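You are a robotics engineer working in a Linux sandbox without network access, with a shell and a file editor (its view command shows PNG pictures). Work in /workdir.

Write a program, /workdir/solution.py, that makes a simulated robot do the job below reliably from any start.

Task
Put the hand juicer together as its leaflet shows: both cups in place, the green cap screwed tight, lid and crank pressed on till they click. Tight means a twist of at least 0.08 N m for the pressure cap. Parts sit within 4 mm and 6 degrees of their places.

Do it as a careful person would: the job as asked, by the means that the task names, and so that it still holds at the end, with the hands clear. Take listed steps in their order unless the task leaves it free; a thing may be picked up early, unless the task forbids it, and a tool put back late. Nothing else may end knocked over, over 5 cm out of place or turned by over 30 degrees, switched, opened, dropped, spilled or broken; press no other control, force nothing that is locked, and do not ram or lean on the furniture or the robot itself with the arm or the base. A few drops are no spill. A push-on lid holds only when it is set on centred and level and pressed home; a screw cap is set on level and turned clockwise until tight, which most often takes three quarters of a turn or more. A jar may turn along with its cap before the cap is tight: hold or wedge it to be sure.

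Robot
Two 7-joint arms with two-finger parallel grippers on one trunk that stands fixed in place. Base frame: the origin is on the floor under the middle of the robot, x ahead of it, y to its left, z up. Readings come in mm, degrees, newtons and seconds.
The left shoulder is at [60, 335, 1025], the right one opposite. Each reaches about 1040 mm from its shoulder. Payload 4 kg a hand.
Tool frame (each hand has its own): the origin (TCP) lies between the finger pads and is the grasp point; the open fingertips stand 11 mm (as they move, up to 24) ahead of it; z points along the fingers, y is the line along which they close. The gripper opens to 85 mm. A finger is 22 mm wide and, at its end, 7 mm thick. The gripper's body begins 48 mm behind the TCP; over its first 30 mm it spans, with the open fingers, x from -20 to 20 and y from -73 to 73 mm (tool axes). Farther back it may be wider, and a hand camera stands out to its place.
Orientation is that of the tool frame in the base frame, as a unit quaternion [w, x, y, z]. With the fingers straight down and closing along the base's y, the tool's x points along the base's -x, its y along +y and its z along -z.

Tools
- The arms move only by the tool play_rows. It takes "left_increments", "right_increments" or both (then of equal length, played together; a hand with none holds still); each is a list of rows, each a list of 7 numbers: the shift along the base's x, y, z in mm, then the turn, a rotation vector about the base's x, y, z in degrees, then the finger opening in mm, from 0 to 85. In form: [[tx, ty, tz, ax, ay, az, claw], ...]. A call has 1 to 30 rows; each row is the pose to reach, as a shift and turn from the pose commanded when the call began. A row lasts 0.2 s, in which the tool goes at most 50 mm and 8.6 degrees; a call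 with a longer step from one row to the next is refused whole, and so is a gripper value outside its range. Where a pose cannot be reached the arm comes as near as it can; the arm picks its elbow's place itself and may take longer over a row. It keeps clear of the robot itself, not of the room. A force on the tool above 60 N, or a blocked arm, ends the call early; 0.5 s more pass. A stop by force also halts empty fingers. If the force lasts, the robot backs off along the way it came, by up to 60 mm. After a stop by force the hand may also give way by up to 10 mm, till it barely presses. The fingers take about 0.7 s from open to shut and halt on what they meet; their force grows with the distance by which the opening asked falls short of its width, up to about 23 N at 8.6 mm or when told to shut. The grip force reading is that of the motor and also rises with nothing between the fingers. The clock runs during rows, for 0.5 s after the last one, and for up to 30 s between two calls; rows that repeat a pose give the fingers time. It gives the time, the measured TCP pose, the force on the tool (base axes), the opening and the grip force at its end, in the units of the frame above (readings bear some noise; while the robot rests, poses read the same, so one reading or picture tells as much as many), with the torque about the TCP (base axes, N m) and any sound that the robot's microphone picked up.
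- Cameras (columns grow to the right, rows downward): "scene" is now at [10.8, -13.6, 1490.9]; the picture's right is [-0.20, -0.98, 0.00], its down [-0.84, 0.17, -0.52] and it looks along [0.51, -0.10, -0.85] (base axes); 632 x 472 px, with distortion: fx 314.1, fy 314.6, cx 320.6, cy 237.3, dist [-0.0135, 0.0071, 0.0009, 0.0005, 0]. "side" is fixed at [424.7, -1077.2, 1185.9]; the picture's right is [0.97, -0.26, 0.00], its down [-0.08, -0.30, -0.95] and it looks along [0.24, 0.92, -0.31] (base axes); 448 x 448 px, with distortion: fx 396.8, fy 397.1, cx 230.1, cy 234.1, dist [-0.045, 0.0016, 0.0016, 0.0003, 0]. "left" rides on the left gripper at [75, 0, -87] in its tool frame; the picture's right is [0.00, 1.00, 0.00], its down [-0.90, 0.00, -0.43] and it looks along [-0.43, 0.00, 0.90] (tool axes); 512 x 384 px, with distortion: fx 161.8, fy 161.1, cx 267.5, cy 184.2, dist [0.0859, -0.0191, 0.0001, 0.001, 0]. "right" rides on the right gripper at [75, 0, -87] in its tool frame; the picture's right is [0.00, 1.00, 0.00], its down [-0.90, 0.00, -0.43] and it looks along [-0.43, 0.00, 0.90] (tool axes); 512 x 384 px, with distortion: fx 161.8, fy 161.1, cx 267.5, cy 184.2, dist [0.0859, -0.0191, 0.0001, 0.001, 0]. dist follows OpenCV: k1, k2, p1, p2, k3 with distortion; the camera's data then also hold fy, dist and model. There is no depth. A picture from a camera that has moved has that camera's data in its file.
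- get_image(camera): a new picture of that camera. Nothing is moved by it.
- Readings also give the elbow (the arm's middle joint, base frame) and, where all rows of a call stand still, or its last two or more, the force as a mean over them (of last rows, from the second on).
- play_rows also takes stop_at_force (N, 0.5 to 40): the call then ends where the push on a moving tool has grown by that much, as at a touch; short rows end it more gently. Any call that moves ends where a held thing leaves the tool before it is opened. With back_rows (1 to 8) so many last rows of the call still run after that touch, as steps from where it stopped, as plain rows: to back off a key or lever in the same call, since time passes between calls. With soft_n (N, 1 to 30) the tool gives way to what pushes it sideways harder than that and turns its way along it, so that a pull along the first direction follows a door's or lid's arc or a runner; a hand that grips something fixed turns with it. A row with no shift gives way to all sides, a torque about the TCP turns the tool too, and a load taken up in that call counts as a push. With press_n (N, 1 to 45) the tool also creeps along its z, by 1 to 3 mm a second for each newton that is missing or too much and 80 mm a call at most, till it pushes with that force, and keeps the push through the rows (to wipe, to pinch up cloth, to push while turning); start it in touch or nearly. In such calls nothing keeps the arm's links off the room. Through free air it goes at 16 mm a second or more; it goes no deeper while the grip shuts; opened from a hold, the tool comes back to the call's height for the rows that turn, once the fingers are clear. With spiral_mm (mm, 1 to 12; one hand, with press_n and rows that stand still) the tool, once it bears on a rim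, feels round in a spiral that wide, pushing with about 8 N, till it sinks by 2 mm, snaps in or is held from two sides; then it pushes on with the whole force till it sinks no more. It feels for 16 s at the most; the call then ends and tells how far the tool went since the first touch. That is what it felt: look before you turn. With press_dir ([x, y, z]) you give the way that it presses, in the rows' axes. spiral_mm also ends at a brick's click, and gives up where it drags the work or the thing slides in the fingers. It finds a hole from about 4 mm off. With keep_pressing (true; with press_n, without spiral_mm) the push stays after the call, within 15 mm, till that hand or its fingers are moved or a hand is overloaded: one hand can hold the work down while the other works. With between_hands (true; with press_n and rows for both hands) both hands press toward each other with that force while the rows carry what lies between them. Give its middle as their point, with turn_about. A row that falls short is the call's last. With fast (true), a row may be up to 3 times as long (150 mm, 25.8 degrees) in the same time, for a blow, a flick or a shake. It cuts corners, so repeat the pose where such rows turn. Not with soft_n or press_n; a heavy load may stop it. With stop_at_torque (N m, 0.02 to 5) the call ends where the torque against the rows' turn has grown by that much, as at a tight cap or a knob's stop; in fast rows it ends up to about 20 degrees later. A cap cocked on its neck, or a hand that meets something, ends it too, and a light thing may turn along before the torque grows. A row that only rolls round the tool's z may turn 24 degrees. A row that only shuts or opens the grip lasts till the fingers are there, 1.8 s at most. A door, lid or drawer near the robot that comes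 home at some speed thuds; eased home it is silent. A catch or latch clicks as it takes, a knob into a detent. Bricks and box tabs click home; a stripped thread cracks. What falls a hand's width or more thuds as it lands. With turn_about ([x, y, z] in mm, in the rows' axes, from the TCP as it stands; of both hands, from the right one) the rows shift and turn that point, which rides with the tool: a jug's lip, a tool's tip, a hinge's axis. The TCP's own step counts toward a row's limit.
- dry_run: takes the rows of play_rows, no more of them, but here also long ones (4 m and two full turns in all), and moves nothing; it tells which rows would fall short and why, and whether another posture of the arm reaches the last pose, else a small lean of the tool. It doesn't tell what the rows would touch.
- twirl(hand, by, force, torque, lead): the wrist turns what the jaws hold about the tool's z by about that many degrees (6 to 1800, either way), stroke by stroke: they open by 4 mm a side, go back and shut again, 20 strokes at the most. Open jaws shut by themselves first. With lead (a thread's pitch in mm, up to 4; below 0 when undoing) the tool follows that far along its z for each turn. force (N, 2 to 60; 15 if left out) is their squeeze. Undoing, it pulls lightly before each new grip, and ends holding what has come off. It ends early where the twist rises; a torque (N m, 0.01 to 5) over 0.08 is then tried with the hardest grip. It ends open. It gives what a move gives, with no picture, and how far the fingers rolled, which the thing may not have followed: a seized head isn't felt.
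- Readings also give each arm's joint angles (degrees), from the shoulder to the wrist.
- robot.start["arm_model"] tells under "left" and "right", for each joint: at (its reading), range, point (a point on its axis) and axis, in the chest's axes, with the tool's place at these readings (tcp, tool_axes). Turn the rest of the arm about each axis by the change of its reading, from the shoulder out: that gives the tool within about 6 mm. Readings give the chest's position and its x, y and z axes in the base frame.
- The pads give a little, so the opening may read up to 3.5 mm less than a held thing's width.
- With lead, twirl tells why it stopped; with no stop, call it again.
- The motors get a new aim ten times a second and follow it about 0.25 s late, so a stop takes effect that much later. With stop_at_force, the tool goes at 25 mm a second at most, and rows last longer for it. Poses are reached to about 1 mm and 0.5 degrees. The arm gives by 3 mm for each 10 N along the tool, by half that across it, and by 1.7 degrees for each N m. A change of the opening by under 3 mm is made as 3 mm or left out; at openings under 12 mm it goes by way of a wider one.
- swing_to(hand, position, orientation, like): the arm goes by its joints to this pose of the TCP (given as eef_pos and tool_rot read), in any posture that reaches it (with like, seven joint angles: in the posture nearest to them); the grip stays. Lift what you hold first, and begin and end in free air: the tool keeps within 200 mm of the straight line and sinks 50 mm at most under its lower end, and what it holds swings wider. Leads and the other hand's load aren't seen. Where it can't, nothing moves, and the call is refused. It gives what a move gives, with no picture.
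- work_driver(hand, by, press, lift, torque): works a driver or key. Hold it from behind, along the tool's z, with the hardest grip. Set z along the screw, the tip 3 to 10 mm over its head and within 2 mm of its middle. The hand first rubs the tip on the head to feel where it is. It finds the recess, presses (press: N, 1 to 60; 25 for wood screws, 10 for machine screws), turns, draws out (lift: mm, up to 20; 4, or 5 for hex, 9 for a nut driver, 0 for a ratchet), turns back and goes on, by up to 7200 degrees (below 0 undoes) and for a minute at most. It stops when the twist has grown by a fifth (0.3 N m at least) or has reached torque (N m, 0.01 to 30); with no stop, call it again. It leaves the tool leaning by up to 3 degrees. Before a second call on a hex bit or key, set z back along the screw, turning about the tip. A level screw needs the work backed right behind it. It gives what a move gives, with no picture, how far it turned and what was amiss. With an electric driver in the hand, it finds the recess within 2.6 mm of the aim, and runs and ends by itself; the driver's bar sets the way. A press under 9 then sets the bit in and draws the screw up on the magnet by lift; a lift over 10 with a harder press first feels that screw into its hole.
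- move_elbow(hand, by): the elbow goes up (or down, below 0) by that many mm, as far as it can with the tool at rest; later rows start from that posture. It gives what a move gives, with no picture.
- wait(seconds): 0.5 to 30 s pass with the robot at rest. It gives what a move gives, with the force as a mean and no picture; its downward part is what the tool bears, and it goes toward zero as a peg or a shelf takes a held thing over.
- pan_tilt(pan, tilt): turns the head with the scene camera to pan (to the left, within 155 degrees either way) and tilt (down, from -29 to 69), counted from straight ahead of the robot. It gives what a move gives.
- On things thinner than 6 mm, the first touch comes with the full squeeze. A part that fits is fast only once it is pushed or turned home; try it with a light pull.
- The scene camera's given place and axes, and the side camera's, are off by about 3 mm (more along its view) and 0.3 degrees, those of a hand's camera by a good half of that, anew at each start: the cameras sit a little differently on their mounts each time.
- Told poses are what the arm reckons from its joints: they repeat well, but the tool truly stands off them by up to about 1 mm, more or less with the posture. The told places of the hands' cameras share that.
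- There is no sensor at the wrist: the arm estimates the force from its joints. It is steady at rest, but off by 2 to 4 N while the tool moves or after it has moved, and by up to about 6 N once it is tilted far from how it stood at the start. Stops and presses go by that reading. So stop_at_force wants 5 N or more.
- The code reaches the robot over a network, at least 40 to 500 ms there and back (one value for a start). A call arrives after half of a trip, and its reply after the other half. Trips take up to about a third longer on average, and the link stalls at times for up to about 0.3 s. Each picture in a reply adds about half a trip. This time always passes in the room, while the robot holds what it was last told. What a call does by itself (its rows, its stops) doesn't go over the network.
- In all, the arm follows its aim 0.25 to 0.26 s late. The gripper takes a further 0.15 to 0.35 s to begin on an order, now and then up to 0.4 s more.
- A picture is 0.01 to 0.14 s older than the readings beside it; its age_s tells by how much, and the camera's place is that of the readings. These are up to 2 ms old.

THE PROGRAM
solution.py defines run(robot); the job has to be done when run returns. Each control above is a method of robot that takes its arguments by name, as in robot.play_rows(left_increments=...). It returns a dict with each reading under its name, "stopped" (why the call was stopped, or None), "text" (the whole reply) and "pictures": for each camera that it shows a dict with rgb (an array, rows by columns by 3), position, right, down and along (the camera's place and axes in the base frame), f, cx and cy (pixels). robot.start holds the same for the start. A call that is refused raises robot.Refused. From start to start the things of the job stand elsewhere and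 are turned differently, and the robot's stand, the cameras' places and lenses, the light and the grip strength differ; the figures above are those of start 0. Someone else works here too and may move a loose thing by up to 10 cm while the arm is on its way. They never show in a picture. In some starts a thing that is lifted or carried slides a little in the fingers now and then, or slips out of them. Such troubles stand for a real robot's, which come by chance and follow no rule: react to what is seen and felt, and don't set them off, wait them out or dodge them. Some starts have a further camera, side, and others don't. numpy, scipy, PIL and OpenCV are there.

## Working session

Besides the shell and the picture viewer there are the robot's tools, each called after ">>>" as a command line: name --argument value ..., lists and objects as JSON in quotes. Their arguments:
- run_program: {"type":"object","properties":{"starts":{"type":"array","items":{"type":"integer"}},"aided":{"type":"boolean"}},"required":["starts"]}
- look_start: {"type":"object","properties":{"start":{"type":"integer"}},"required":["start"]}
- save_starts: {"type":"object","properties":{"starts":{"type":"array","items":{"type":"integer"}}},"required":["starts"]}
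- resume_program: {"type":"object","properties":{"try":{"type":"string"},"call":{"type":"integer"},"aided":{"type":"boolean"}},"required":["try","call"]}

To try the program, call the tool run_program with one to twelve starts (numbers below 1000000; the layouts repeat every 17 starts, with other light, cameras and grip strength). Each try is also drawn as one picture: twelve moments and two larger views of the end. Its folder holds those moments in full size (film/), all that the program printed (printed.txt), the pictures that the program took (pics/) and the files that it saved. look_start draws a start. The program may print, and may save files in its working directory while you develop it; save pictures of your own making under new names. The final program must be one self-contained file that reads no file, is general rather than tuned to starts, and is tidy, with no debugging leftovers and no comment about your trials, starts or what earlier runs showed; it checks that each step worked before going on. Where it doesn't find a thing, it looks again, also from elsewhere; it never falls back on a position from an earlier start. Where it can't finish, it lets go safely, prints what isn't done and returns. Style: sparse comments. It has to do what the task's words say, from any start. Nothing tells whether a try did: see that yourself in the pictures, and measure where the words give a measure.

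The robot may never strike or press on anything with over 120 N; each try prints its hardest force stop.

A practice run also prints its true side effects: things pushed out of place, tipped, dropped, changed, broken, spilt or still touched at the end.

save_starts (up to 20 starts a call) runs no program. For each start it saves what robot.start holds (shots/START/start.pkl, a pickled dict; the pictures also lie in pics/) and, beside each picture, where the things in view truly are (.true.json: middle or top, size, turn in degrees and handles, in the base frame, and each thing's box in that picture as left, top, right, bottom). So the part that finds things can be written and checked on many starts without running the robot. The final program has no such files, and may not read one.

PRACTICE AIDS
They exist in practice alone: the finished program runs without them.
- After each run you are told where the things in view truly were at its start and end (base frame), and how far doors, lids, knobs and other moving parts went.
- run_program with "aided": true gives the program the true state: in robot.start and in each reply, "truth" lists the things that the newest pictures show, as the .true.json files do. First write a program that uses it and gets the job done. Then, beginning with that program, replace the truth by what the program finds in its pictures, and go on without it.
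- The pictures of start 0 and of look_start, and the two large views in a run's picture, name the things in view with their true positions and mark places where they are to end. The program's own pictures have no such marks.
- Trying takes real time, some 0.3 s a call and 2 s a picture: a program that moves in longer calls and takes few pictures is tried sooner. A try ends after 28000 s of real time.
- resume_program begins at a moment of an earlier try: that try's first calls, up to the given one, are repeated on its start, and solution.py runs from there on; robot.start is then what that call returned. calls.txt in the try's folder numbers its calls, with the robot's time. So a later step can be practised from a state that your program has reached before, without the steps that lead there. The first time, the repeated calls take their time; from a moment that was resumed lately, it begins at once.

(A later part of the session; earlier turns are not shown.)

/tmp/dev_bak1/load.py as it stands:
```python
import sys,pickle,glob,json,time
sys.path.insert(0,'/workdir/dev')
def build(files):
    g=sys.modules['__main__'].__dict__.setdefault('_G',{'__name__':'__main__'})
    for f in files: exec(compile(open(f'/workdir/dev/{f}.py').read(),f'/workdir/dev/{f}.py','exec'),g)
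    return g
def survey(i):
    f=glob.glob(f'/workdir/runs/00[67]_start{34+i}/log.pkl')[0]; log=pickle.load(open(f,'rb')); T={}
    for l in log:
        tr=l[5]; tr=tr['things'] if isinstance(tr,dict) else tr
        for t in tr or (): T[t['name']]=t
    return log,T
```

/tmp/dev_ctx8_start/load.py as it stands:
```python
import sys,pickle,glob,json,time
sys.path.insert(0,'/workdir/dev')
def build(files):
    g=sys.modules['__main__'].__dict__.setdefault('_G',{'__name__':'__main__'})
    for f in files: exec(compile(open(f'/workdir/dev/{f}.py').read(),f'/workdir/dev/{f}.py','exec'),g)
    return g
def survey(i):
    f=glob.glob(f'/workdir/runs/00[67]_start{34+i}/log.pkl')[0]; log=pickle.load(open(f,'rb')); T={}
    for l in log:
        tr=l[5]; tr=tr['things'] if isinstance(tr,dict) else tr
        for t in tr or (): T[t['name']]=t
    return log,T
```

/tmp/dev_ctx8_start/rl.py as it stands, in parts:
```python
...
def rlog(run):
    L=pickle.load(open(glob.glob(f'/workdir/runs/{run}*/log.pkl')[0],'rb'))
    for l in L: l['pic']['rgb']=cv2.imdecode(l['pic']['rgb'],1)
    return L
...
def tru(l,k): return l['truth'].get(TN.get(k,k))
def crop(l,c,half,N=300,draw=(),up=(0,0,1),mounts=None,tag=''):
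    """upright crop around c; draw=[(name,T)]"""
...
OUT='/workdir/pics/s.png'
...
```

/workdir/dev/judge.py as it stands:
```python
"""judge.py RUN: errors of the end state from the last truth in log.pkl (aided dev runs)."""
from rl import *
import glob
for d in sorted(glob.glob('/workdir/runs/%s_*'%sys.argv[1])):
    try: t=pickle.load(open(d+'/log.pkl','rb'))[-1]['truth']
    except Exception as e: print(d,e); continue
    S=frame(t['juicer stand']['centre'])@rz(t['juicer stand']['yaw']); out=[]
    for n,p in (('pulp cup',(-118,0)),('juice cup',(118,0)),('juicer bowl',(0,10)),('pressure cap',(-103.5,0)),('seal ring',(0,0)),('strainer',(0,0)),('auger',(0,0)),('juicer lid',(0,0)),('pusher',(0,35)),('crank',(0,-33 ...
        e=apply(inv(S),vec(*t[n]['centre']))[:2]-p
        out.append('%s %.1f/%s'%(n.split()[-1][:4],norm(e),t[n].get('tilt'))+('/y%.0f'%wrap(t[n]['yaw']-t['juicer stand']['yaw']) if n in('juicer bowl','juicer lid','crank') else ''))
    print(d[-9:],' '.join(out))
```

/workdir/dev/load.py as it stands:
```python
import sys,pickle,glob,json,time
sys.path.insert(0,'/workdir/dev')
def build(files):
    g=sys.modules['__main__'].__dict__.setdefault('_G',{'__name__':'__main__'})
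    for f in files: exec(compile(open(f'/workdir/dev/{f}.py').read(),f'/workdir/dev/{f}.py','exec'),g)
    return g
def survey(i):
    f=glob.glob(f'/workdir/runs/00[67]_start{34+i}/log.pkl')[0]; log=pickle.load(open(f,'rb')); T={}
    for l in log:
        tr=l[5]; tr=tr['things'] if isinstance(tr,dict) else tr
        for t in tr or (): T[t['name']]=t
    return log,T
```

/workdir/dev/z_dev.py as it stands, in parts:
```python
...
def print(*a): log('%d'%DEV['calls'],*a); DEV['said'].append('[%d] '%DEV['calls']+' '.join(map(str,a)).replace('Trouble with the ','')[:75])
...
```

View /workdir/runs/056_start356/film.png

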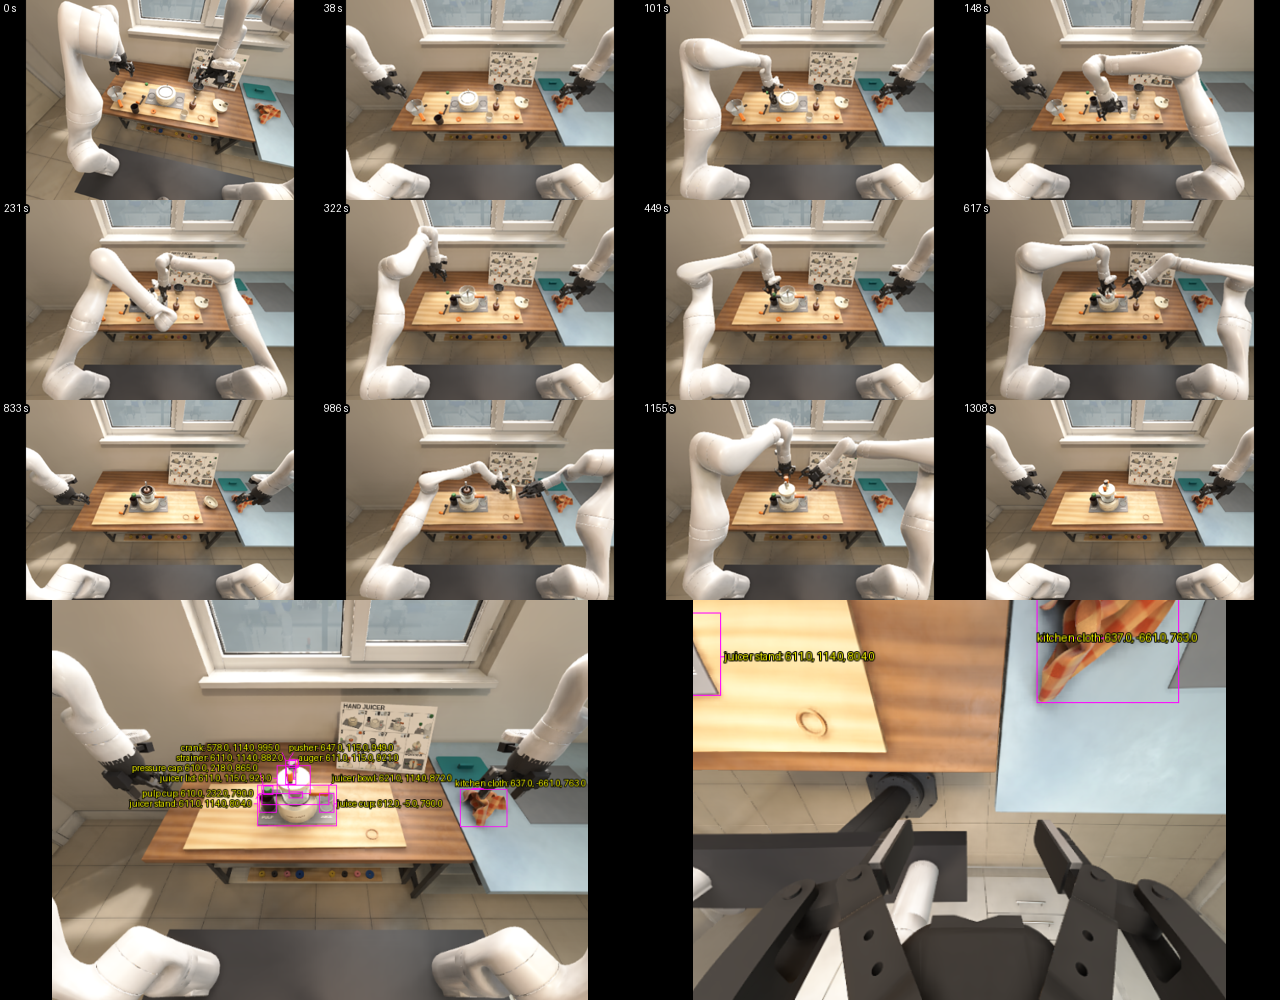

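>>> run_program --starts '[358,369,370,378]' --aided true

```text
start 358: the program ran to its end; ended at 1116 s after 687 calls; force stops 0; side effects: none; picture: runs/057_start358/film.png
truly, at the start (base frame, mm): juicer stand middle [660.0, -59.0, 804.0], turned -94.0 degrees; juice cup middle [768.0, -346.0, 784.0], turned 63.0 degrees; juicer bowl middle [617.0, 344.0, 792.0], turned -84.0 degrees; seal ring middle [679.0, 151.0, 756.0], turned 122.0 degrees; auger middle [488.0, -138.0, 823.0], turned -75.0 degrees; strainer middle [830.0, -259.0, 775.0], turned 50.0 degrees; pulp cup middle [518.0, 116.0, 784.0], turned 90.0 degrees; pusher middle [579.0, -264.0, 773.0], turned -136.0 degrees; juicer lid middle [580.0, -385.0, 779.0], turned 107.0 degrees; crank middle [489.0, -42.0, 764.0], turned 18.0 degrees; pressure cap middle [800.0, 53.0, 761.0], turned 60.0 degrees; juicer board middle [640.0, -58.0, 748.0], turned -94.0 degrees
truly, at the end (base frame, mm): juicer stand middle [660.0, -59.0, 804.0], turned -94.0 degrees; juice cup middle [652.0, -177.0, 790.0], turned 149.0 degrees; juicer bowl middle [671.0, -60.0, 872.0], turned -93.0 degrees; seal ring middle [661.0, -59.0, 841.0], turned -152.0 degrees; auger middle [661.0, -60.0, 921.0], turned 178.0 degrees; strainer middle [662.0, -60.0, 882.0], turned -111.0 degrees; pulp cup middle [668.0, 60.0, 790.0], turned 161.0 degrees; pusher middle [696.0, -62.0, 947.0], turned 146.0 degrees; juicer lid middle [661.0, -60.0, 927.0], turned -93.0 degrees; crank middle [628.0, -58.0, 995.0], turned -92.0 degrees; pressure cap middle [667.0, 44.0, 865.0], turned 7.0 degrees
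done 10;

start 369: the program ran to its end; ended at 1163 s after 687 calls; force stops 0; side effects: none; picture: runs/057_start369/film.png
truly, at the start (base frame, mm): juicer stand middle [681.0, -8.0, 804.0], turned -90.0 degrees; juice cup middle [519.0, -185.0, 784.0], turned -67.0 degrees; juicer bowl middle [691.0, 390.0, 792.0], turned -72.0 degrees; seal ring middle [498.0, 125.0, 756.0], turned -3.0 degrees; auger middle [510.0, -300.0, 823.0], turned -148.0 degrees; strainer middle [670.0, -229.0, 788.0], turned 81.0 degrees; pulp cup middle [540.0, 191.0, 784.0], turned -90.0 degrees; pusher middle [668.0, 196.0, 773.0], turned -76.0 degrees; juicer lid middle [691.0, -387.0, 779.0], turned -43.0 degrees; crank middle [479.0, -76.0, 759.0], turned -161.0 degrees; pressure cap middle [803.0, -38.0, 761.0], turned -14.0 degrees; juicer board middle [661.0, -8.0, 748.0], turned -90.0 degrees
truly, at the end (base frame, mm): juicer stand middle [681.0, -8.0, 804.0], turned -90.0 degrees; juice cup middle [681.0, -126.0, 790.0], turned -82.0 degrees; juicer bowl middle [691.0, -8.0, 872.0], turned -90.0 degrees; seal ring middle [681.0, -8.0, 841.0], turned 94.0 degrees; auger middle [680.0, -8.0, 921.0], turned 168.0 degrees; strainer middle [681.0, -8.0, 882.0], turned 173.0 degrees; pulp cup middle [680.0, 109.0, 790.0], turned -29.0 degrees; pusher middle [715.0, -7.0, 949.0], turned 27.0 degrees; juicer lid middle [681.0, -8.0, 928.0], turned -89.0 degrees; crank middle [647.0, -8.0, 995.0], turned -90.0 degrees; pressure cap middle [681.0, 96.0, 865.0], turned 101.0 degrees; kitchen cloth middle [687.0, -711.0, 763.0], its own corners [[656.0, -807.0, 746.0], [729.0, -779.0, 741.0], [699.0, -631.0, 741.0], [580.0, -682.0, 741.0]], 24%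 lying open
done 10;

start 370: the program ran to its end; ended at 888 s after 557 calls; force stops 0; side effects: none; picture: runs/057_start370/film.png
truly, at the start (base frame, mm): juicer stand middle [665.0, -21.0, 804.0], turned 92.0 degrees; juice cup middle [432.0, -235.0, 784.0], turned 108.0 degrees; juicer bowl middle [536.0, 362.0, 792.0], turned -162.0 degrees; seal ring middle [416.0, 113.0, 756.0], turned -89.0 degrees; auger middle [515.0, -58.0, 823.0], turned -49.0 degrees; strainer middle [629.0, -290.0, 788.0], turned -3.0 degrees; pulp cup middle [582.0, 203.0, 784.0], turned -46.0 degrees; pusher middle [377.0, 183.0, 773.0], turned 48.0 degrees; juicer lid middle [563.0, -435.0, 775.0], turned -3.0 degrees; crank middle [518.0, -174.0, 765.0], turned -57.0 degrees; pressure cap middle [505.0, 228.0, 761.0], turned -96.0 degrees; juicer board middle [537.0, 5.0, 748.0], turned -89.0 degrees
truly, at the end (base frame, mm): juicer stand middle [665.0, -21.0, 804.0], turned 92.0 degrees; juice cup middle [661.0, 98.0, 790.0], turned 96.0 degrees; juicer bowl middle [654.0, -22.0, 872.0], turned 92.0 degrees; seal ring middle [664.0, -22.0, 841.0], turned 28.0 degrees; auger middle [665.0, -22.0, 921.0], turned 27.0 degrees; strainer middle [664.0, -22.0, 882.0], turned 118.0 degrees; pulp cup middle [669.0, -139.0, 790.0], turned -29.0 degrees; pusher middle [630.0, -23.0, 949.0], turned 179.0 degrees; juicer lid middle [664.0, -22.0, 928.0], turned 90.0 degrees; crank middle [698.0, -21.0, 995.0], turned 92.0 degrees; pressure cap middle [668.0, -126.0, 865.0], turned 118.0 degrees; kitchen cloth middle [588.0, -761.0, 763.0], its own corners [[556.0, -857.0, 746.0], [630.0, -829.0, 741.0], [599.0, -680.0, 741.0], [480.0, -732.0,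 741.0]], 24% lying open
done 10; [111] bowl: it slipped out of the fingers. [404] lid: it is no longer where it was.

start 378: the program ran to its end; ended at 1098 s after 689 calls; force stops 0; side effects: none; picture: runs/057_start378/film.png
truly, at the start (base frame, mm): juicer stand middle [509.0, 94.0, 804.0], turned -91.0 degrees; juice cup middle [330.0, -91.0, 784.0], turned 81.0 degrees; juicer bowl middle [556.0, 502.0, 792.0], turned 3.0 degrees; seal ring middle [377.0, -5.0, 756.0], turned -1.0 degrees; auger middle [412.0, -158.0, 823.0], turned 8.0 degrees; strainer middle [704.0, -171.0, 775.0], turned 57.0 degrees; pulp cup middle [426.0, 302.0, 784.0], turned -107.0 degrees; pusher middle [651.0, 144.0, 773.0], turned -59.0 degrees; juicer lid middle [536.0, -277.0, 779.0], turned 162.0 degrees; crank middle [660.0, 47.0, 758.0], turned -21.0 degrees; pressure cap middle [563.0, 361.0, 761.0], turned -47.0 degrees; juicer board middle [489.0, 94.0, 748.0], turned -91.0 degrees
truly, at the end (base frame, mm): juicer stand middle [509.0, 94.0, 804.0], turned -91.0 degrees; juice cup middle [506.0, -24.0, 790.0], turned -11.0 degrees; juicer bowl middle [519.0, 93.0, 872.0], turned -91.0 degrees; seal ring middle [509.0, 93.0, 841.0], turned 101.0 degrees; auger middle [509.0, 94.0, 921.0], turned 126.0 degrees; strainer middle [509.0, 93.0, 882.0], turned -118.0 degrees; pulp cup middle [511.0, 211.0, 790.0], turned -88.0 degrees; pusher middle [544.0, 93.0, 949.0], turned 16.0 degrees; juicer lid middle [509.0, 93.0, 928.0], turned -91.0 degrees; crank middle [476.0, 94.0, 995.0], turned -90.0 degrees; pressure cap middle [512.0, 198.0, 865.0], turned -48.0 degrees; kitchen cloth middle [537.0, -661.0, 763.0], its own corners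 [[506.0, -757.0, 746.0], [579.0, -729.0, 741.0], [549.0, -581.0, 741.0], [430.0, -632.0, 741.0]], 24% lying open
done 10; [35] pulp cup: it is no longer where it was.
```

```bash
cd /workdir; for d in runs/057_*; do echo $d; grep -n "lid" $d/notes.txt | grep -v "track\|true?" | cut -c1-170 | sed -n '2,40p' | grep -v "in hand\|pregrasp"; done; cd dev; python3 judge.py 057
```

```text
runs/057_start358
155:445 702s located lid: score=0.67 by=0.37 err[-0.7 -0.5 -0.9] tilt 0:0 yaw 1.4
156:445 702s plan lid: arm=right kind=[0 -45 0] cost=6.09 final=False opening=54.50 goal=[659.3 -361.1 860.7] err[-0.7 -0.5 -0.9] tilt 0:0 yaw 1.4
158:452 740s gripped lid: width=32.90 expected=32.50 err[-0.6 0.5 -1.2] tilt 0:0 yaw 1.3
161:457 746s plan lid: arm=left kind=[1 -145 180] cost=3.49 final=False opening=32 goal=[659.2 -361.8 859.6] err[-0.6 1.2 -0.6] tilt 90:90
163:466 760s gripped lid: width=10.70 expected=10 err[0.4 -0.9 -1.3] tilt 90:90
167:478 786s set down lid: left=0.59 err[-0.5 0.7 -0.6] tilt 161:161
169:493 802s wide lid: score=0.55 at=[622.9 226.7 796.0] 
170:499 822s located lid: score=0.59 by=0.46 err[-0.1 0.2 -0.2] tilt 160:160
171:499 822s plan lid: arm=left kind=[1 -145 180] cost=4.86 final=False opening=32 goal=[618.3 262.7 860.7] err[-0.1 0.2 -0.2] tilt 160:160
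173:507 837s gripped lid: width=10.70 expected=10 err[1.9 2.2 -2.1] tilt 160:163
176:512 843s plan lid: arm=right kind=[0 45 0] cost=0.90 final=False opening=54.50 goal=[618.3 263.7 860.3] err[0.6 0.7 -0.3] tilt 91:91
178:521 856s gripped lid: width=33.30 expected=32.50 err[-0.8 -0.0 -0.9] tilt 89:92
180:531 878s set down lid: left=0.23 err[-0.4 1.2 -1.7] tilt 0:1 yaw -0.7
183:542 894s located lid: score=0.62 by=0.63 err[-1.1 0.5 -1.0] tilt 0:0 yaw 1.2
184:542 894s plan lid: arm=right kind=[0 16 0] cost=1.83 final=True opening=54.50 goal=[661.1 -60.7 900.8] err[-1.1 0.5 -1.0] tilt 0:0 yaw 1.2
187:550 906s gripped lid: width=33.30 expected=32.50 err[-1.1 0.6 -1.6] tilt 0:0 yaw 1.0
192:562 927s lowered lid: left=0.73 force=[0.50 -0.20 2.4] err[-0.2 -0.1 -1.3] tilt 0:0 yaw -0.1
194:567 933s seated lid: share=0.49 off=[-0.03 -1.2 -0.75] tilt=0.47 yaw=0.14 err[-0.6 -0.8 -0.2] tilt 0:0 yaw 0.0
197:574 945s pressed lid: left=2.06 force=[-3.5 -1.3 22.0] at=[0.80 -0.96 -3.5] lean=8.00 err[-0.6 -0.8 0.8] tilt 0:0 yaw 0.0
206:599 976s base lid: eyes=2 err[0.1 -0.1 0.7] tilt 0:0 yaw -0.1
runs/057_start369
150:411 688s located lid: score=0.71 by=0.13 err[-0.2 0.6 -0.5] tilt 0:0 yaw -0.4
151:411 688s plan lid: arm=right kind=[0 45 0] cost=6.77 final=False opening=54.50 goal=[702.6 -292.3 860.7] err[-0.2 0.6 -0.5] tilt 0:0 yaw -0.4
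153:418 723s gripped lid: width=33.20 expected=32.50 err[-1.2 0.7 -0.6] tilt 0:0 yaw -0.5
156:424 732s plan lid: arm=left kind=[1 145 0] cost=4.08 final=False opening=32 goal=[701.0 -297.7 861.7] err[-1.1 0.3 -1.1] tilt 92:91
158:433 745s gripped lid: width=11.10 expected=10 err[1.4 0.1 -2.0] tilt 91:92
162:445 776s set down lid: left=0.91 err[2.8 -5.4 -4.3] tilt 161:161
165:461 793s wide lid: score=0.49 at=[571.4 331.7 796.0] 
167:468 804s located lid: score=0.49 by=0.57 err[-0.7 -0.8 -0.5] tilt 160:160
168:468 804s plan lid: arm=left kind=[1 145 0] cost=6.07 final=False opening=32 goal=[577.9 346.8 860.7] err[-0.7 -0.8 -0.5] tilt 160:160
170:476 818s gripped lid: width=10.70 expected=10 err[-2.6 -2.9 -3.5] tilt 160:164
173:482 826s plan lid: arm=right kind=[0 -45 0] cost=1.25 final=False opening=54.50 goal=[578.7 346.7 860.3] err[2.2 -6.3 -2.4] tilt 89:94
175:490 838s gripped lid: width=32.80 expected=32.50 err[-0.1 0.2 -0.4] tilt 94:94
181:504 869s set down lid: left=0.73 err[-0.5 0.1 -0.7] tilt 0:0 yaw -2.1
183:514 882s located lid: score=0.72 by=1.93 err[-0.7 0.8 -0.7] tilt 0:0 yaw 1.2
184:514 882s plan lid: arm=right kind=[0 0 0] cost=2.31 final=False opening=54.50 goal=[702.4 -299.3 752.0] err[-0.7 0.8 -0.7] tilt 0:0 yaw 1.2
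186:521 894s gripped lid: width=32.80 expected=32.50 err[0.2 0.8 -0.9] tilt 0:0 yaw 1.0
189:528 904s set down lid: left=0.68 err[-0.1 0.4 -1.7] tilt 0:0 yaw 0.9
190:537 913s located lid: score=0.66 by=0.50 err[-0.2 0.9 -0.6] tilt 0:0 yaw -1.8
191:537 913s plan lid: arm=right kind=[0 20 0] cost=2.80 final=True opening=54.50 goal=[679.9 -7.3 900.7] err[-0.2 0.9 -0.6] tilt 0:0 yaw -1.8
193:544 923s gripped lid: width=33.20 expected=32.50 err[0.8 1.0 -0.9] tilt 0:0 yaw -1.7
199:557 948s lowered lid: left=0.98 force=[0.60 0.00 2.6] err[-0.2 1.1 -0.4] tilt 0:0 yaw -1.0
202:562 954s seated lid: share=0.65 off=[0.04 -0.21 -0.29] tilt=0.69 yaw=1.67 err[-0.3 0.9 -0.3] tilt 0:0 yaw 0.6
204:569 967s pressed lid: left=3.15 force=[-4.1 -4.2 21.1] at=[0.18 0.61 -1.3] lean=16.00 err[-0.3 -0.1 -0.3] tilt 0:0 yaw 0.6
runs/057_start370
148:399 623s located lid: score=0.69 by=0.04 err[-0.0 -0.3 -1.0] tilt 9:9 yaw -0.9
149:399 623s plan lid: arm=right kind=[0 -55 0] cost=4.51 final=False opening=54.50 goal=[472.1 -2.7 860.7] err[-0.0 -0.3 -1.0] tilt 9:9 yaw -0.9
152:404 Trouble with the lid: it is no longer where it was.
153:411 660s located lid: score=0.71 by=9.12 err[-0.2 -0.4 -0.5] tilt 8:9 yaw -1.0
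154:411 660s plan lid: arm=right kind=[0 8 0] cost=0.96 final=True opening=54.50 goal=[665.4 -20.7 901.0] err[-0.2 -0.4 -0.5] tilt 8:9 yaw -1.0
156:418 669s gripped lid: width=33.30 expected=32.50 err[-0.1 -0.4 -0.6] tilt 8:9 yaw 0.2
161:430 691s lowered lid: left=1.15 force=[-0.70 0.30 2.2] err[0.7 1.6 -0.8] tilt 0:1 yaw 2.3
163:435 697s seated lid: share=0.65 off=[-0.41 0.07 -0.11] tilt=0.46 yaw=-1.56 err[0.3 -0.6 0.0] tilt 0:0 yaw 0.8
166:442 709s pressed lid: left=3.41 force=[-7.0 -2.7 21.0] at=[-0.22 0.36 -1.1] lean=8.00 err[0.3 -0.6 0.0] tilt 0:0 yaw 0.8
178:472 757s base lid: eyes=2 err[0.4 -0.6 0.0] tilt 0:0 yaw 0.7
runs/057_start378
153:422 672s located lid: score=0.68 by=0.50 err[0.6 -0.3 -0.3] tilt 0:0 yaw 1.3
154:422 672s plan lid: arm=right kind=[0 -45 0] cost=4.37 final=False opening=54.50 goal=[576.4 -174.5 860.7] err[0.6 -0.3 -0.3] tilt 0:0 yaw 1.3
156:430 704s gripped lid: width=33.10 expected=32.50 err[0.5 -0.3 -0.4] tilt 0:0 yaw 0.7
159:435 710s plan lid: arm=left kind=[1 -145 180] cost=2.48 final=False opening=32 goal=[574.9 -174.4 861.5] err[0.2 0.3 -0.5] tilt 90:91
161:444 724s gripped lid: width=10.80 expected=10 err[0.3 -0.7 -0.8] tilt 90:91
165:456 751s set down lid: left=0.77 err[-0.1 -1.1 0.1] tilt 161:160
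168:472 772s wide lid: score=0.60 at=[484.5 379.1 795.5] 
169:478 778s located lid: score=0.64 by=1.04 err[-0.1 -0.6 0.0] tilt 160:160
170:478 778s plan lid: arm=left kind=[1 -145 180] cost=5.14 final=False opening=32 goal=[476.7 411.4 860.7] err[-0.1 -0.6 0.0] tilt 160:160
172:486 797s gripped lid: width=10.80 expected=10 err[-0.3 3.4 -2.3] tilt 160:164
176:492 807s plan lid: arm=right kind=[0 -45 0] cost=1.53 final=False opening=54.50 goal=[476.4 413.4 858.9] err[0.0 0.4 -1.0] tilt 89:91
178:501 820s gripped lid: width=33.10 expected=32.50 err[-0.1 -0.3 -0.7] tilt 91:91
181:513 846s set down lid: left=13.41 err[7.1 -26.8 -20.9] tilt 0:61 yaw 29.1
182:522 855s located lid: score=0.66 by=80.15 err[0.7 -0.7 -0.0] tilt 0:0 yaw 0.6
183:528 864s located lid: score=0.62 by=0.53 err[0.6 -0.2 -0.1] tilt 0:0 yaw 0.3
184:528 864s plan lid: arm=left kind=[0 0 0] cost=0.50 final=True opening=54.50 goal=[509.4 94.1 901.0] err[0.6 -0.2 -0.1] tilt 0:0 yaw 0.3
188:539 887s gripped lid: width=33.10 expected=32.50 err[0.5 -0.2 -0.1] tilt 0:0 yaw 0.0
193:551 908s lowered lid: left=0.95 force=[0.60 -2.2 2.2] err[0.2 -0.1 -0.1] tilt 0:0 yaw -0.5
196:556 914s seated lid: share=0.49 off=[0.71 -0.66 -0.18] tilt=0.17 yaw=1.58 err[-0.3 -0.0 -0.0] tilt 0:0 yaw 1.1
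198:563 926s pressed lid: left=2.74 force=[-3.0 1.2 20.5] at=[1.2 -0.82 -1.6] lean=0.00 err[-0.3 1.0 -0.0] tilt 0:0 yaw 1.1
206:590 959s base lid: eyes=2 err[0.3 -0.4 -0.1] tilt 0:0 yaw 1.2
_start358 cup 1.3/0 cup 0.4/0 bowl 1.1/0/y1 cap 0.3/0 ring 1.0/0 stra 2.2/0 auge 1.4/0 lid 1.4/0/y1 push 1.2/0 cran 1.6/0/y2
_start369 cup 1.4/0 cup 0.0/0 bowl 0.0/0/y0 cap 0.5/0 ring 0.0/0 stra 0.0/0 auge 1.0/0 lid 0.0/0/y1 push 1.4/0 cran 1.0/0/y0
_start370 cup 0.1/0 cup 1.1/0 bowl 1.2/0/y0 cap 1.7/0 ring 1.4/0 stra 1.4/0 auge 1.0/0 lid 1.4/0/y-2 push 0.8/0 cran 1.2/0/y0
_start378 cup 1.0/0 cup 0.9/0 bowl 0.8/0/y0 cap 1.3/0 ring 1.0/0 stra 1.0/0 auge 0.0/0 lid 1.0/0/y0 push 0.4/0 cran 0.6/0/y1
```

```bash
cd /workdir; sed -n 176,183p runs/057_start378/notes.txt | cut -c1-220; cd dev; cat > t.py <<'EOF'
from rl import *
L=rlog('057_start378'); ls=[l for l in L if 490<l['call']<523]
print([(l['call'],l['camera']) for l in ls])
ims=[]
for l in ls[:6]:
    t=tru(l,'lid'); ims.append(crop(l,t['centre'],110,400,tag='tilt %s'%t['tilt']))
while len(ims)<6: ims.append(ims[0]*0)
cv2.imwrite(OUT,np.vstack([np.hstack(ims[i:i+3]) for i in (0,3)])[...,::-1])
for r in pickle.load(open('/workdir/runs/057_start378/trace.pkl','rb')):
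    if 499<r[0]<516: print(r[0],round(r[1]),r[2],r[3],str(r[4])[:40],r[5]['right'][0][:3,3].round(),r[5]['right'][0][:3,2].round(2),r[5]['right'][1],r[5]['right'][2])
EOF
python3 t.py
```

```text
492 807s plan lid: arm=right kind=[0 -45 0] cost=1.53 final=False opening=54.50 goal=[476.4 413.4 858.9] err[0.0 0.4 -1.0] tilt 89:91
498 814s in hand lid: support=[0.71 930.5] moved=[-0.37 -0.30 0.52 -1.1 1.9 -0.04] err[0.0 -0.6 -1.0] tilt 89:91
501 820s gripped lid: width=33.10 expected=32.50 err[-0.1 -0.3 -0.7] tilt 91:91
   [506] move_elbow right
510 842s in hand lid: support=[0.12 586.9] moved=[0.84 0.26 0.62 0.60 3.4 -2.4] err[8.3 -25.6 -17.7] tilt 0:59 yaw 23.1
513 846s set down lid: left=13.41 err[7.1 -26.8 -20.9] tilt 0:61 yaw 29.1
522 855s located lid: score=0.66 by=80.15 err[0.7 -0.7 -0.0] tilt 0:0 yaw 0.6
528 864s located lid: score=0.62 by=0.53 err[0.6 -0.2 -0.1] tilt 0:0 yaw 0.3
[(492, 'left'), (497, 'left'), (498, 'right'), (510, 'right'), (519, 'right'), (522, 'right')]
500 818 play_rows {'stop_at_force': 7} None [447. 356. 868.] [-0.23  0.71 -0.67] 54.5 [1.1, -0.7, 1.4]
501 820 play_rows {} None [448. 356. 868.] [-0.23  0.71 -0.67] 33.1 [0.5, -0.3, 1.2]
502 821 play_rows {} None [448. 356. 868.] [-0.23  0.71 -0.67] 33.1 [1.0, -0.3, 1.3]
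503 823 play_rows {} None [447. 356. 868.] [-0.23  0.71 -0.67] 33.1 [1.0, -0.3, 1.3]
504 824 play_rows {} None [447. 356. 868.] [-0.23  0.71 -0.67] 33.1 [1.7, -0.2, 0.8]
505 828 play_rows {} None [447. 356. 868.] [-0.23  0.71 -0.67] 33.1 [0.2, -0.7, -0.5]
506 831 move_elbow {'hand': 'right', 'by': 200} None [448. 356. 868.] [-0.23  0.71 -0.67] 33.1 [-0.5, -0.8, 0.5]
508 838 play_rows {} None [ 556. -190. 1208.] [-0.18  0.68 -0.71] 32.9 [-0.2, -0.2, -0.6]
509 842 play_rows {} None [ 556. -190.  833.] [-0.19  0.69 -0.7 ] 32.9 [0.5, -0.2, -0.3]
511 844 play_rows {} None [ 557. -190.  821.] [-0.21  0.72 -0.66] 32.9 [-0.5, 1.4, 5.2]
512 845 play_rows {'stop_at_force': 7} stopped in row 4 (right hand): the force [ 557. -190.  821.] [-0.21  0.72 -0.66] 32.9 [-0.7, 2.4, 2.3]
513 846 play_rows {'stop_at_force': 7} stopped in row 4 (right hand): the force [ 557. -190.  821.] [-0.21  0.72 -0.66] 32.9 [-0.7, 0.7, 1.9]
514 847 play_rows {} None [ 557. -190.  821.] [-0.2   0.72 -0.67] 43.9 [-0.2, 0.6, 2.0]
515 849 play_rows {} None [ 566. -222.  851.] [-0.2   0.72 -0.67] 43.9 [0.3, 1.5, 1.1]
```

View /workdir/pics/s.png

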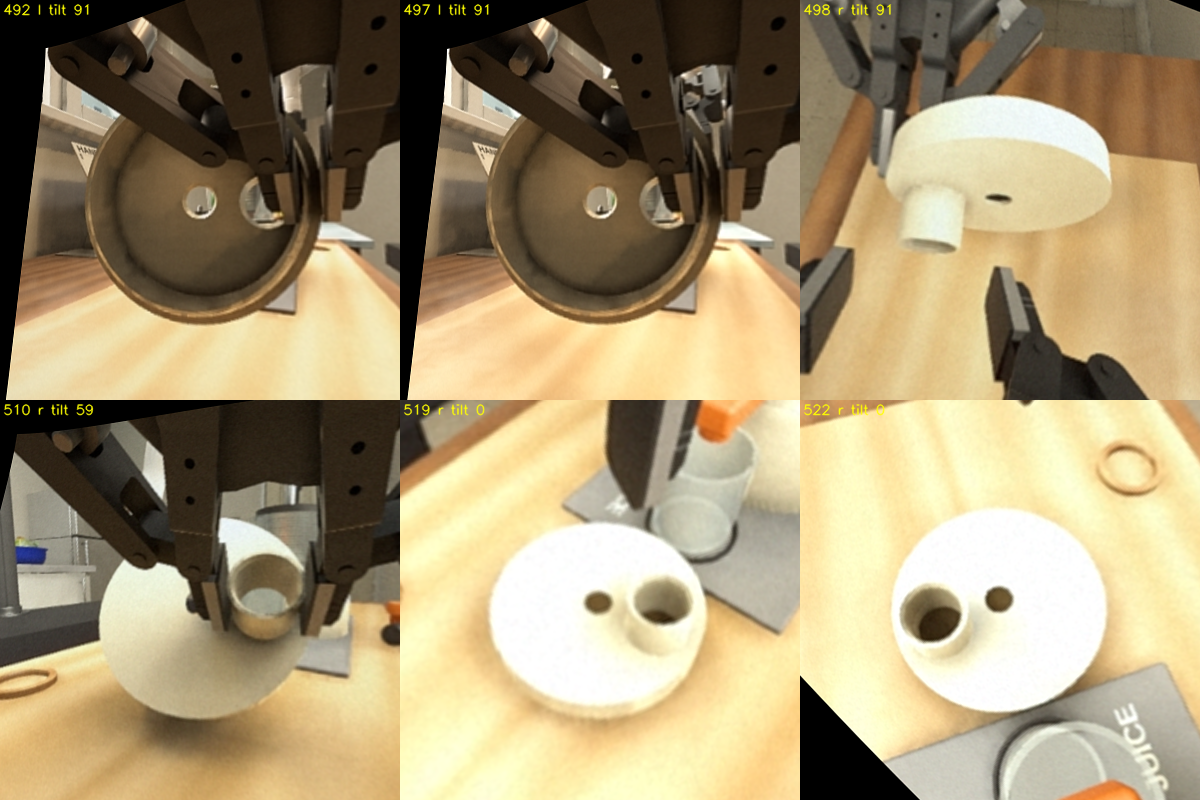

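```bash
cd /workdir/dev; python3 fin.py; cp ../solution.py ../final_v4.py; diff ../final_v3.py ../final_v4.py | grep '^>' | cut -c1-170; timeout 300 python3 tplan.py 0 4 13 | cut -c1-420
```

```text
unused in creases {'gap'}
never used: set()
2188 lines, longest 149
>         Round([(7.4, 24), (49.8, 24), (49.8, 0), (53.7, 0), (53.7, 8), (59.2, 8), (59.2, 26.3), (7.4, 26.3)],
>               (2, 5, 6, 7), (5,), colour="pale"),
>         tube(13.7, 16.3, 23.9, 54, (0, CHUTE_Y), (0, 2, 3)), keyed=True),
>     "lid": Look("pale", 50, (0, 161)),
> def lying(name, tilt):
>     """How the part is turned when it rests at this tilt; a lid on its back leans on its chute."""
>     return ry(tilt) @ rz(90 * (name == "lid" and tilt > 0))
> 
> 
>         return [tilt for tilt in LOOKS[name].tilts if tilt < 150 or name in self.upset]
>         turns = [rz(yaw) @ lying(name, tilt) for yaw in np.arange(count) * 360 / count]
>     "lid": [Hold((0, CHUTE_Y), 45, 32.5, 9), Hold(AXIS, 11, 10, 6, 54.5, (145, 160, 180))],
>     def best_taking(self, P, usable, onward=(0, 0)):
>         best = Plan(DEAREST, None, None, None, P)
>             if cost >= best.cost or best.cost < 1:
>             more, opening = self.pick_cost(arm, P, grasp, best.cost - cost)
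>             best = min(best, Plan(cost + more, arm, grasp, opening, P), key=lambda plan: plan.cost)
>     def plan(self, goals, prices, entry, price_of, failed=(), sequel=lambda *_: 0):
>         sequel gives the further price of a goal and an arm, which takes long to reckon.
>                 if total < best.cost and total + sequel(i, arm) < best.cost:
>                     best = Plan(total + sequel(i, arm), arm, grasp, opening, goals[i])
>             return self.best_taking(places[k], usable, onward).cost - least[k]
>         return goals and self.plan(goals, prices, 30, lambda g: g.hold.price, failed, lambda i, _: sequel(i // len(rolls)))
>     def taking_over(self, P, giver):
>         """How the other hand best takes the part that the giver holds on its side at P."""
>         usable = [g for g in grasps(self.name) if g.kind[0] == 0 and 24 <= abs(g.lean) <= 45]
>         return self.best_taking(P, usable, [np.inf if arm is giver else 0 for arm in self.rig.arms])
> 
>     def offer(self, failed):
>         """A plan that holds the part up on its side, over a free place and within the other hand's reach."""
>         @functools.lru_cache(None)
>         def sequel(i, arm):
>             return self.taking_over(goals[i], arm).cost
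> 
>         places, prices = self.free_places(ry(90))
>         across = [i for i, P in enumerate(places) if abs(P[1, 2]) > 0.7]
>         goals = [shift(z=50) @ places[i] @ rz(a) for i in across for a in range(0, 360, 30)]
>         return goals and self.plan(goals, np.repeat(prices[across], 12), 30, lambda g: 0, failed, sequel)
> 
>         goals, prices = self.free_places(lying(self.name, tilt))
>     def close_on(self, name, plan):
>         """Moves a hand that stands before the part onto it and grips it."""
>         arm, grasp, P = plan.arm, plan.grasp, self.world.poses[name]
>         T = self.planner(name).at_part(P, grasp)
>         self.check(arm, self.rig.go(arm, [backed(T, 40)]))
>         if self.ease(arm, T) > 2:
>             self.rig.go(arm, [backed(T, 45)], 12)
>             raise Trouble("the hand met something on its way")
>         width = self.rig.set_grip(arm, 0)
>         if not -6 < width - grasp.hold.width < 6 or width < 2:
>             self.rig.set_grip(arm, plan.opening)
>             self.rig.go(arm, [backed(T, 45)], 12)
>             raise Trouble("the fingers missed it")
>         return Load(name, plan, inv(T) @ P)
> 
>         world.poses[name] = P
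>         self.load = self.close_on(name, plan)
>         T = P @ inv(self.load.pose)
>     def turn_over(self, name, views):
>         """Passes a part that lies on its back from one hand to the other, which sets it down upright."""
>         give = self.planner(name).offer(self.failed)
>         if not give:
>             raise Trouble("there is no way to turn it over")
>         self.pick(name, give, views)
>         self.bring(give.goal @ inv(self.load.pose))
>         self.in_hand([self.picture(give.arm)])
>         take = self.planner(name).taking_over(self.world.poses[name], give.arm)
>         if not take.arm:
>             raise Trouble("the other hand cannot take it")
>         self.travel(take.arm, backed(take.goal @ take.grasp.tool, 45), take.opening)
>         self.in_hand([self.picture(arm) for arm in (give.arm, take.arm)])
>         load = self.close_on(name, take)
>         try:
>             self.let_go()
>         finally:
>             self.load = load
>         self.recover()
> 
>         if name == "lid" and tilt_of(self.world.poses[name]) > 110:
>             self.turn_over(name, views)
>             return False
>                 now, later = (Planner(self.rig, world, name).best_taking(world.poses[name], grasps(name)).cost
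>                               for world in (self.world, future))
0: pul:l(0, 0) 0.0, in[150  30] 0.07, jui:r(0, 0) 0.0, in[90  0] 0.07, bow:l(0, 12) 2.1, cap:l(0, 16) 1.8, sea:r(0, 0) 0.0, in[ 90 120] 0.11, str:r(2, 68)>[ 724. -348.] 18.3, str:r(0, 0) 1.2, aug:r(0, 8) 0.8, in[150  90] 0.07, lid:r(0, 12) 1.4, press0, pus:r(0, 8) 1.9, in[180 -60] 0.05, cra:r(0, 45)>[ 681. -395.] 7.4, in[  90 -270] 0.16, cra:r(0, 8) 1.0, press8 | 533s sim, 32s cpu
4: pul:l(0, 0) 0.2, jui:r(0, 0) 0.3, in[120  30] 0.11, bow:l(0, 0) 0.0, cap:l(0, 0) 0.0, sea:l(0, 0) 0.0, str:r(2, 62)>[ 584. -136.] 6.7, str:r(0, 0) 1.6, aug:l(0, 0) 0.7, lid:r(0, -12) 2.2, press0, pus:l(0, 0) 0.8, cra:l(1, -55)>[525. 381.] 5.6, cra:l(0, 0) 0.2, press0 | 564s sim, 35s cpu
13: pul:r(0, 12) 2.1, jui:l(0, 8) 2.2, in[30 90] 0.18, bow:l(0, 8) 1.0, cap:r(0, 8) 2.0, sea:l(0, 8) 1.5, in[ 90 -60] 0.10, str:r(0, 0) 1.6, aug:r(0, 12) 1.5, lid:r(0, 8) 1.0, press8, pus:l(0, 8) 2.1, in[ 120 -120] 0.11, cra:l(1, -55)>[429.  52.] 5.2, cra:r(0, 12) 1.7, press16 | 523s sim, 21s cpu
```

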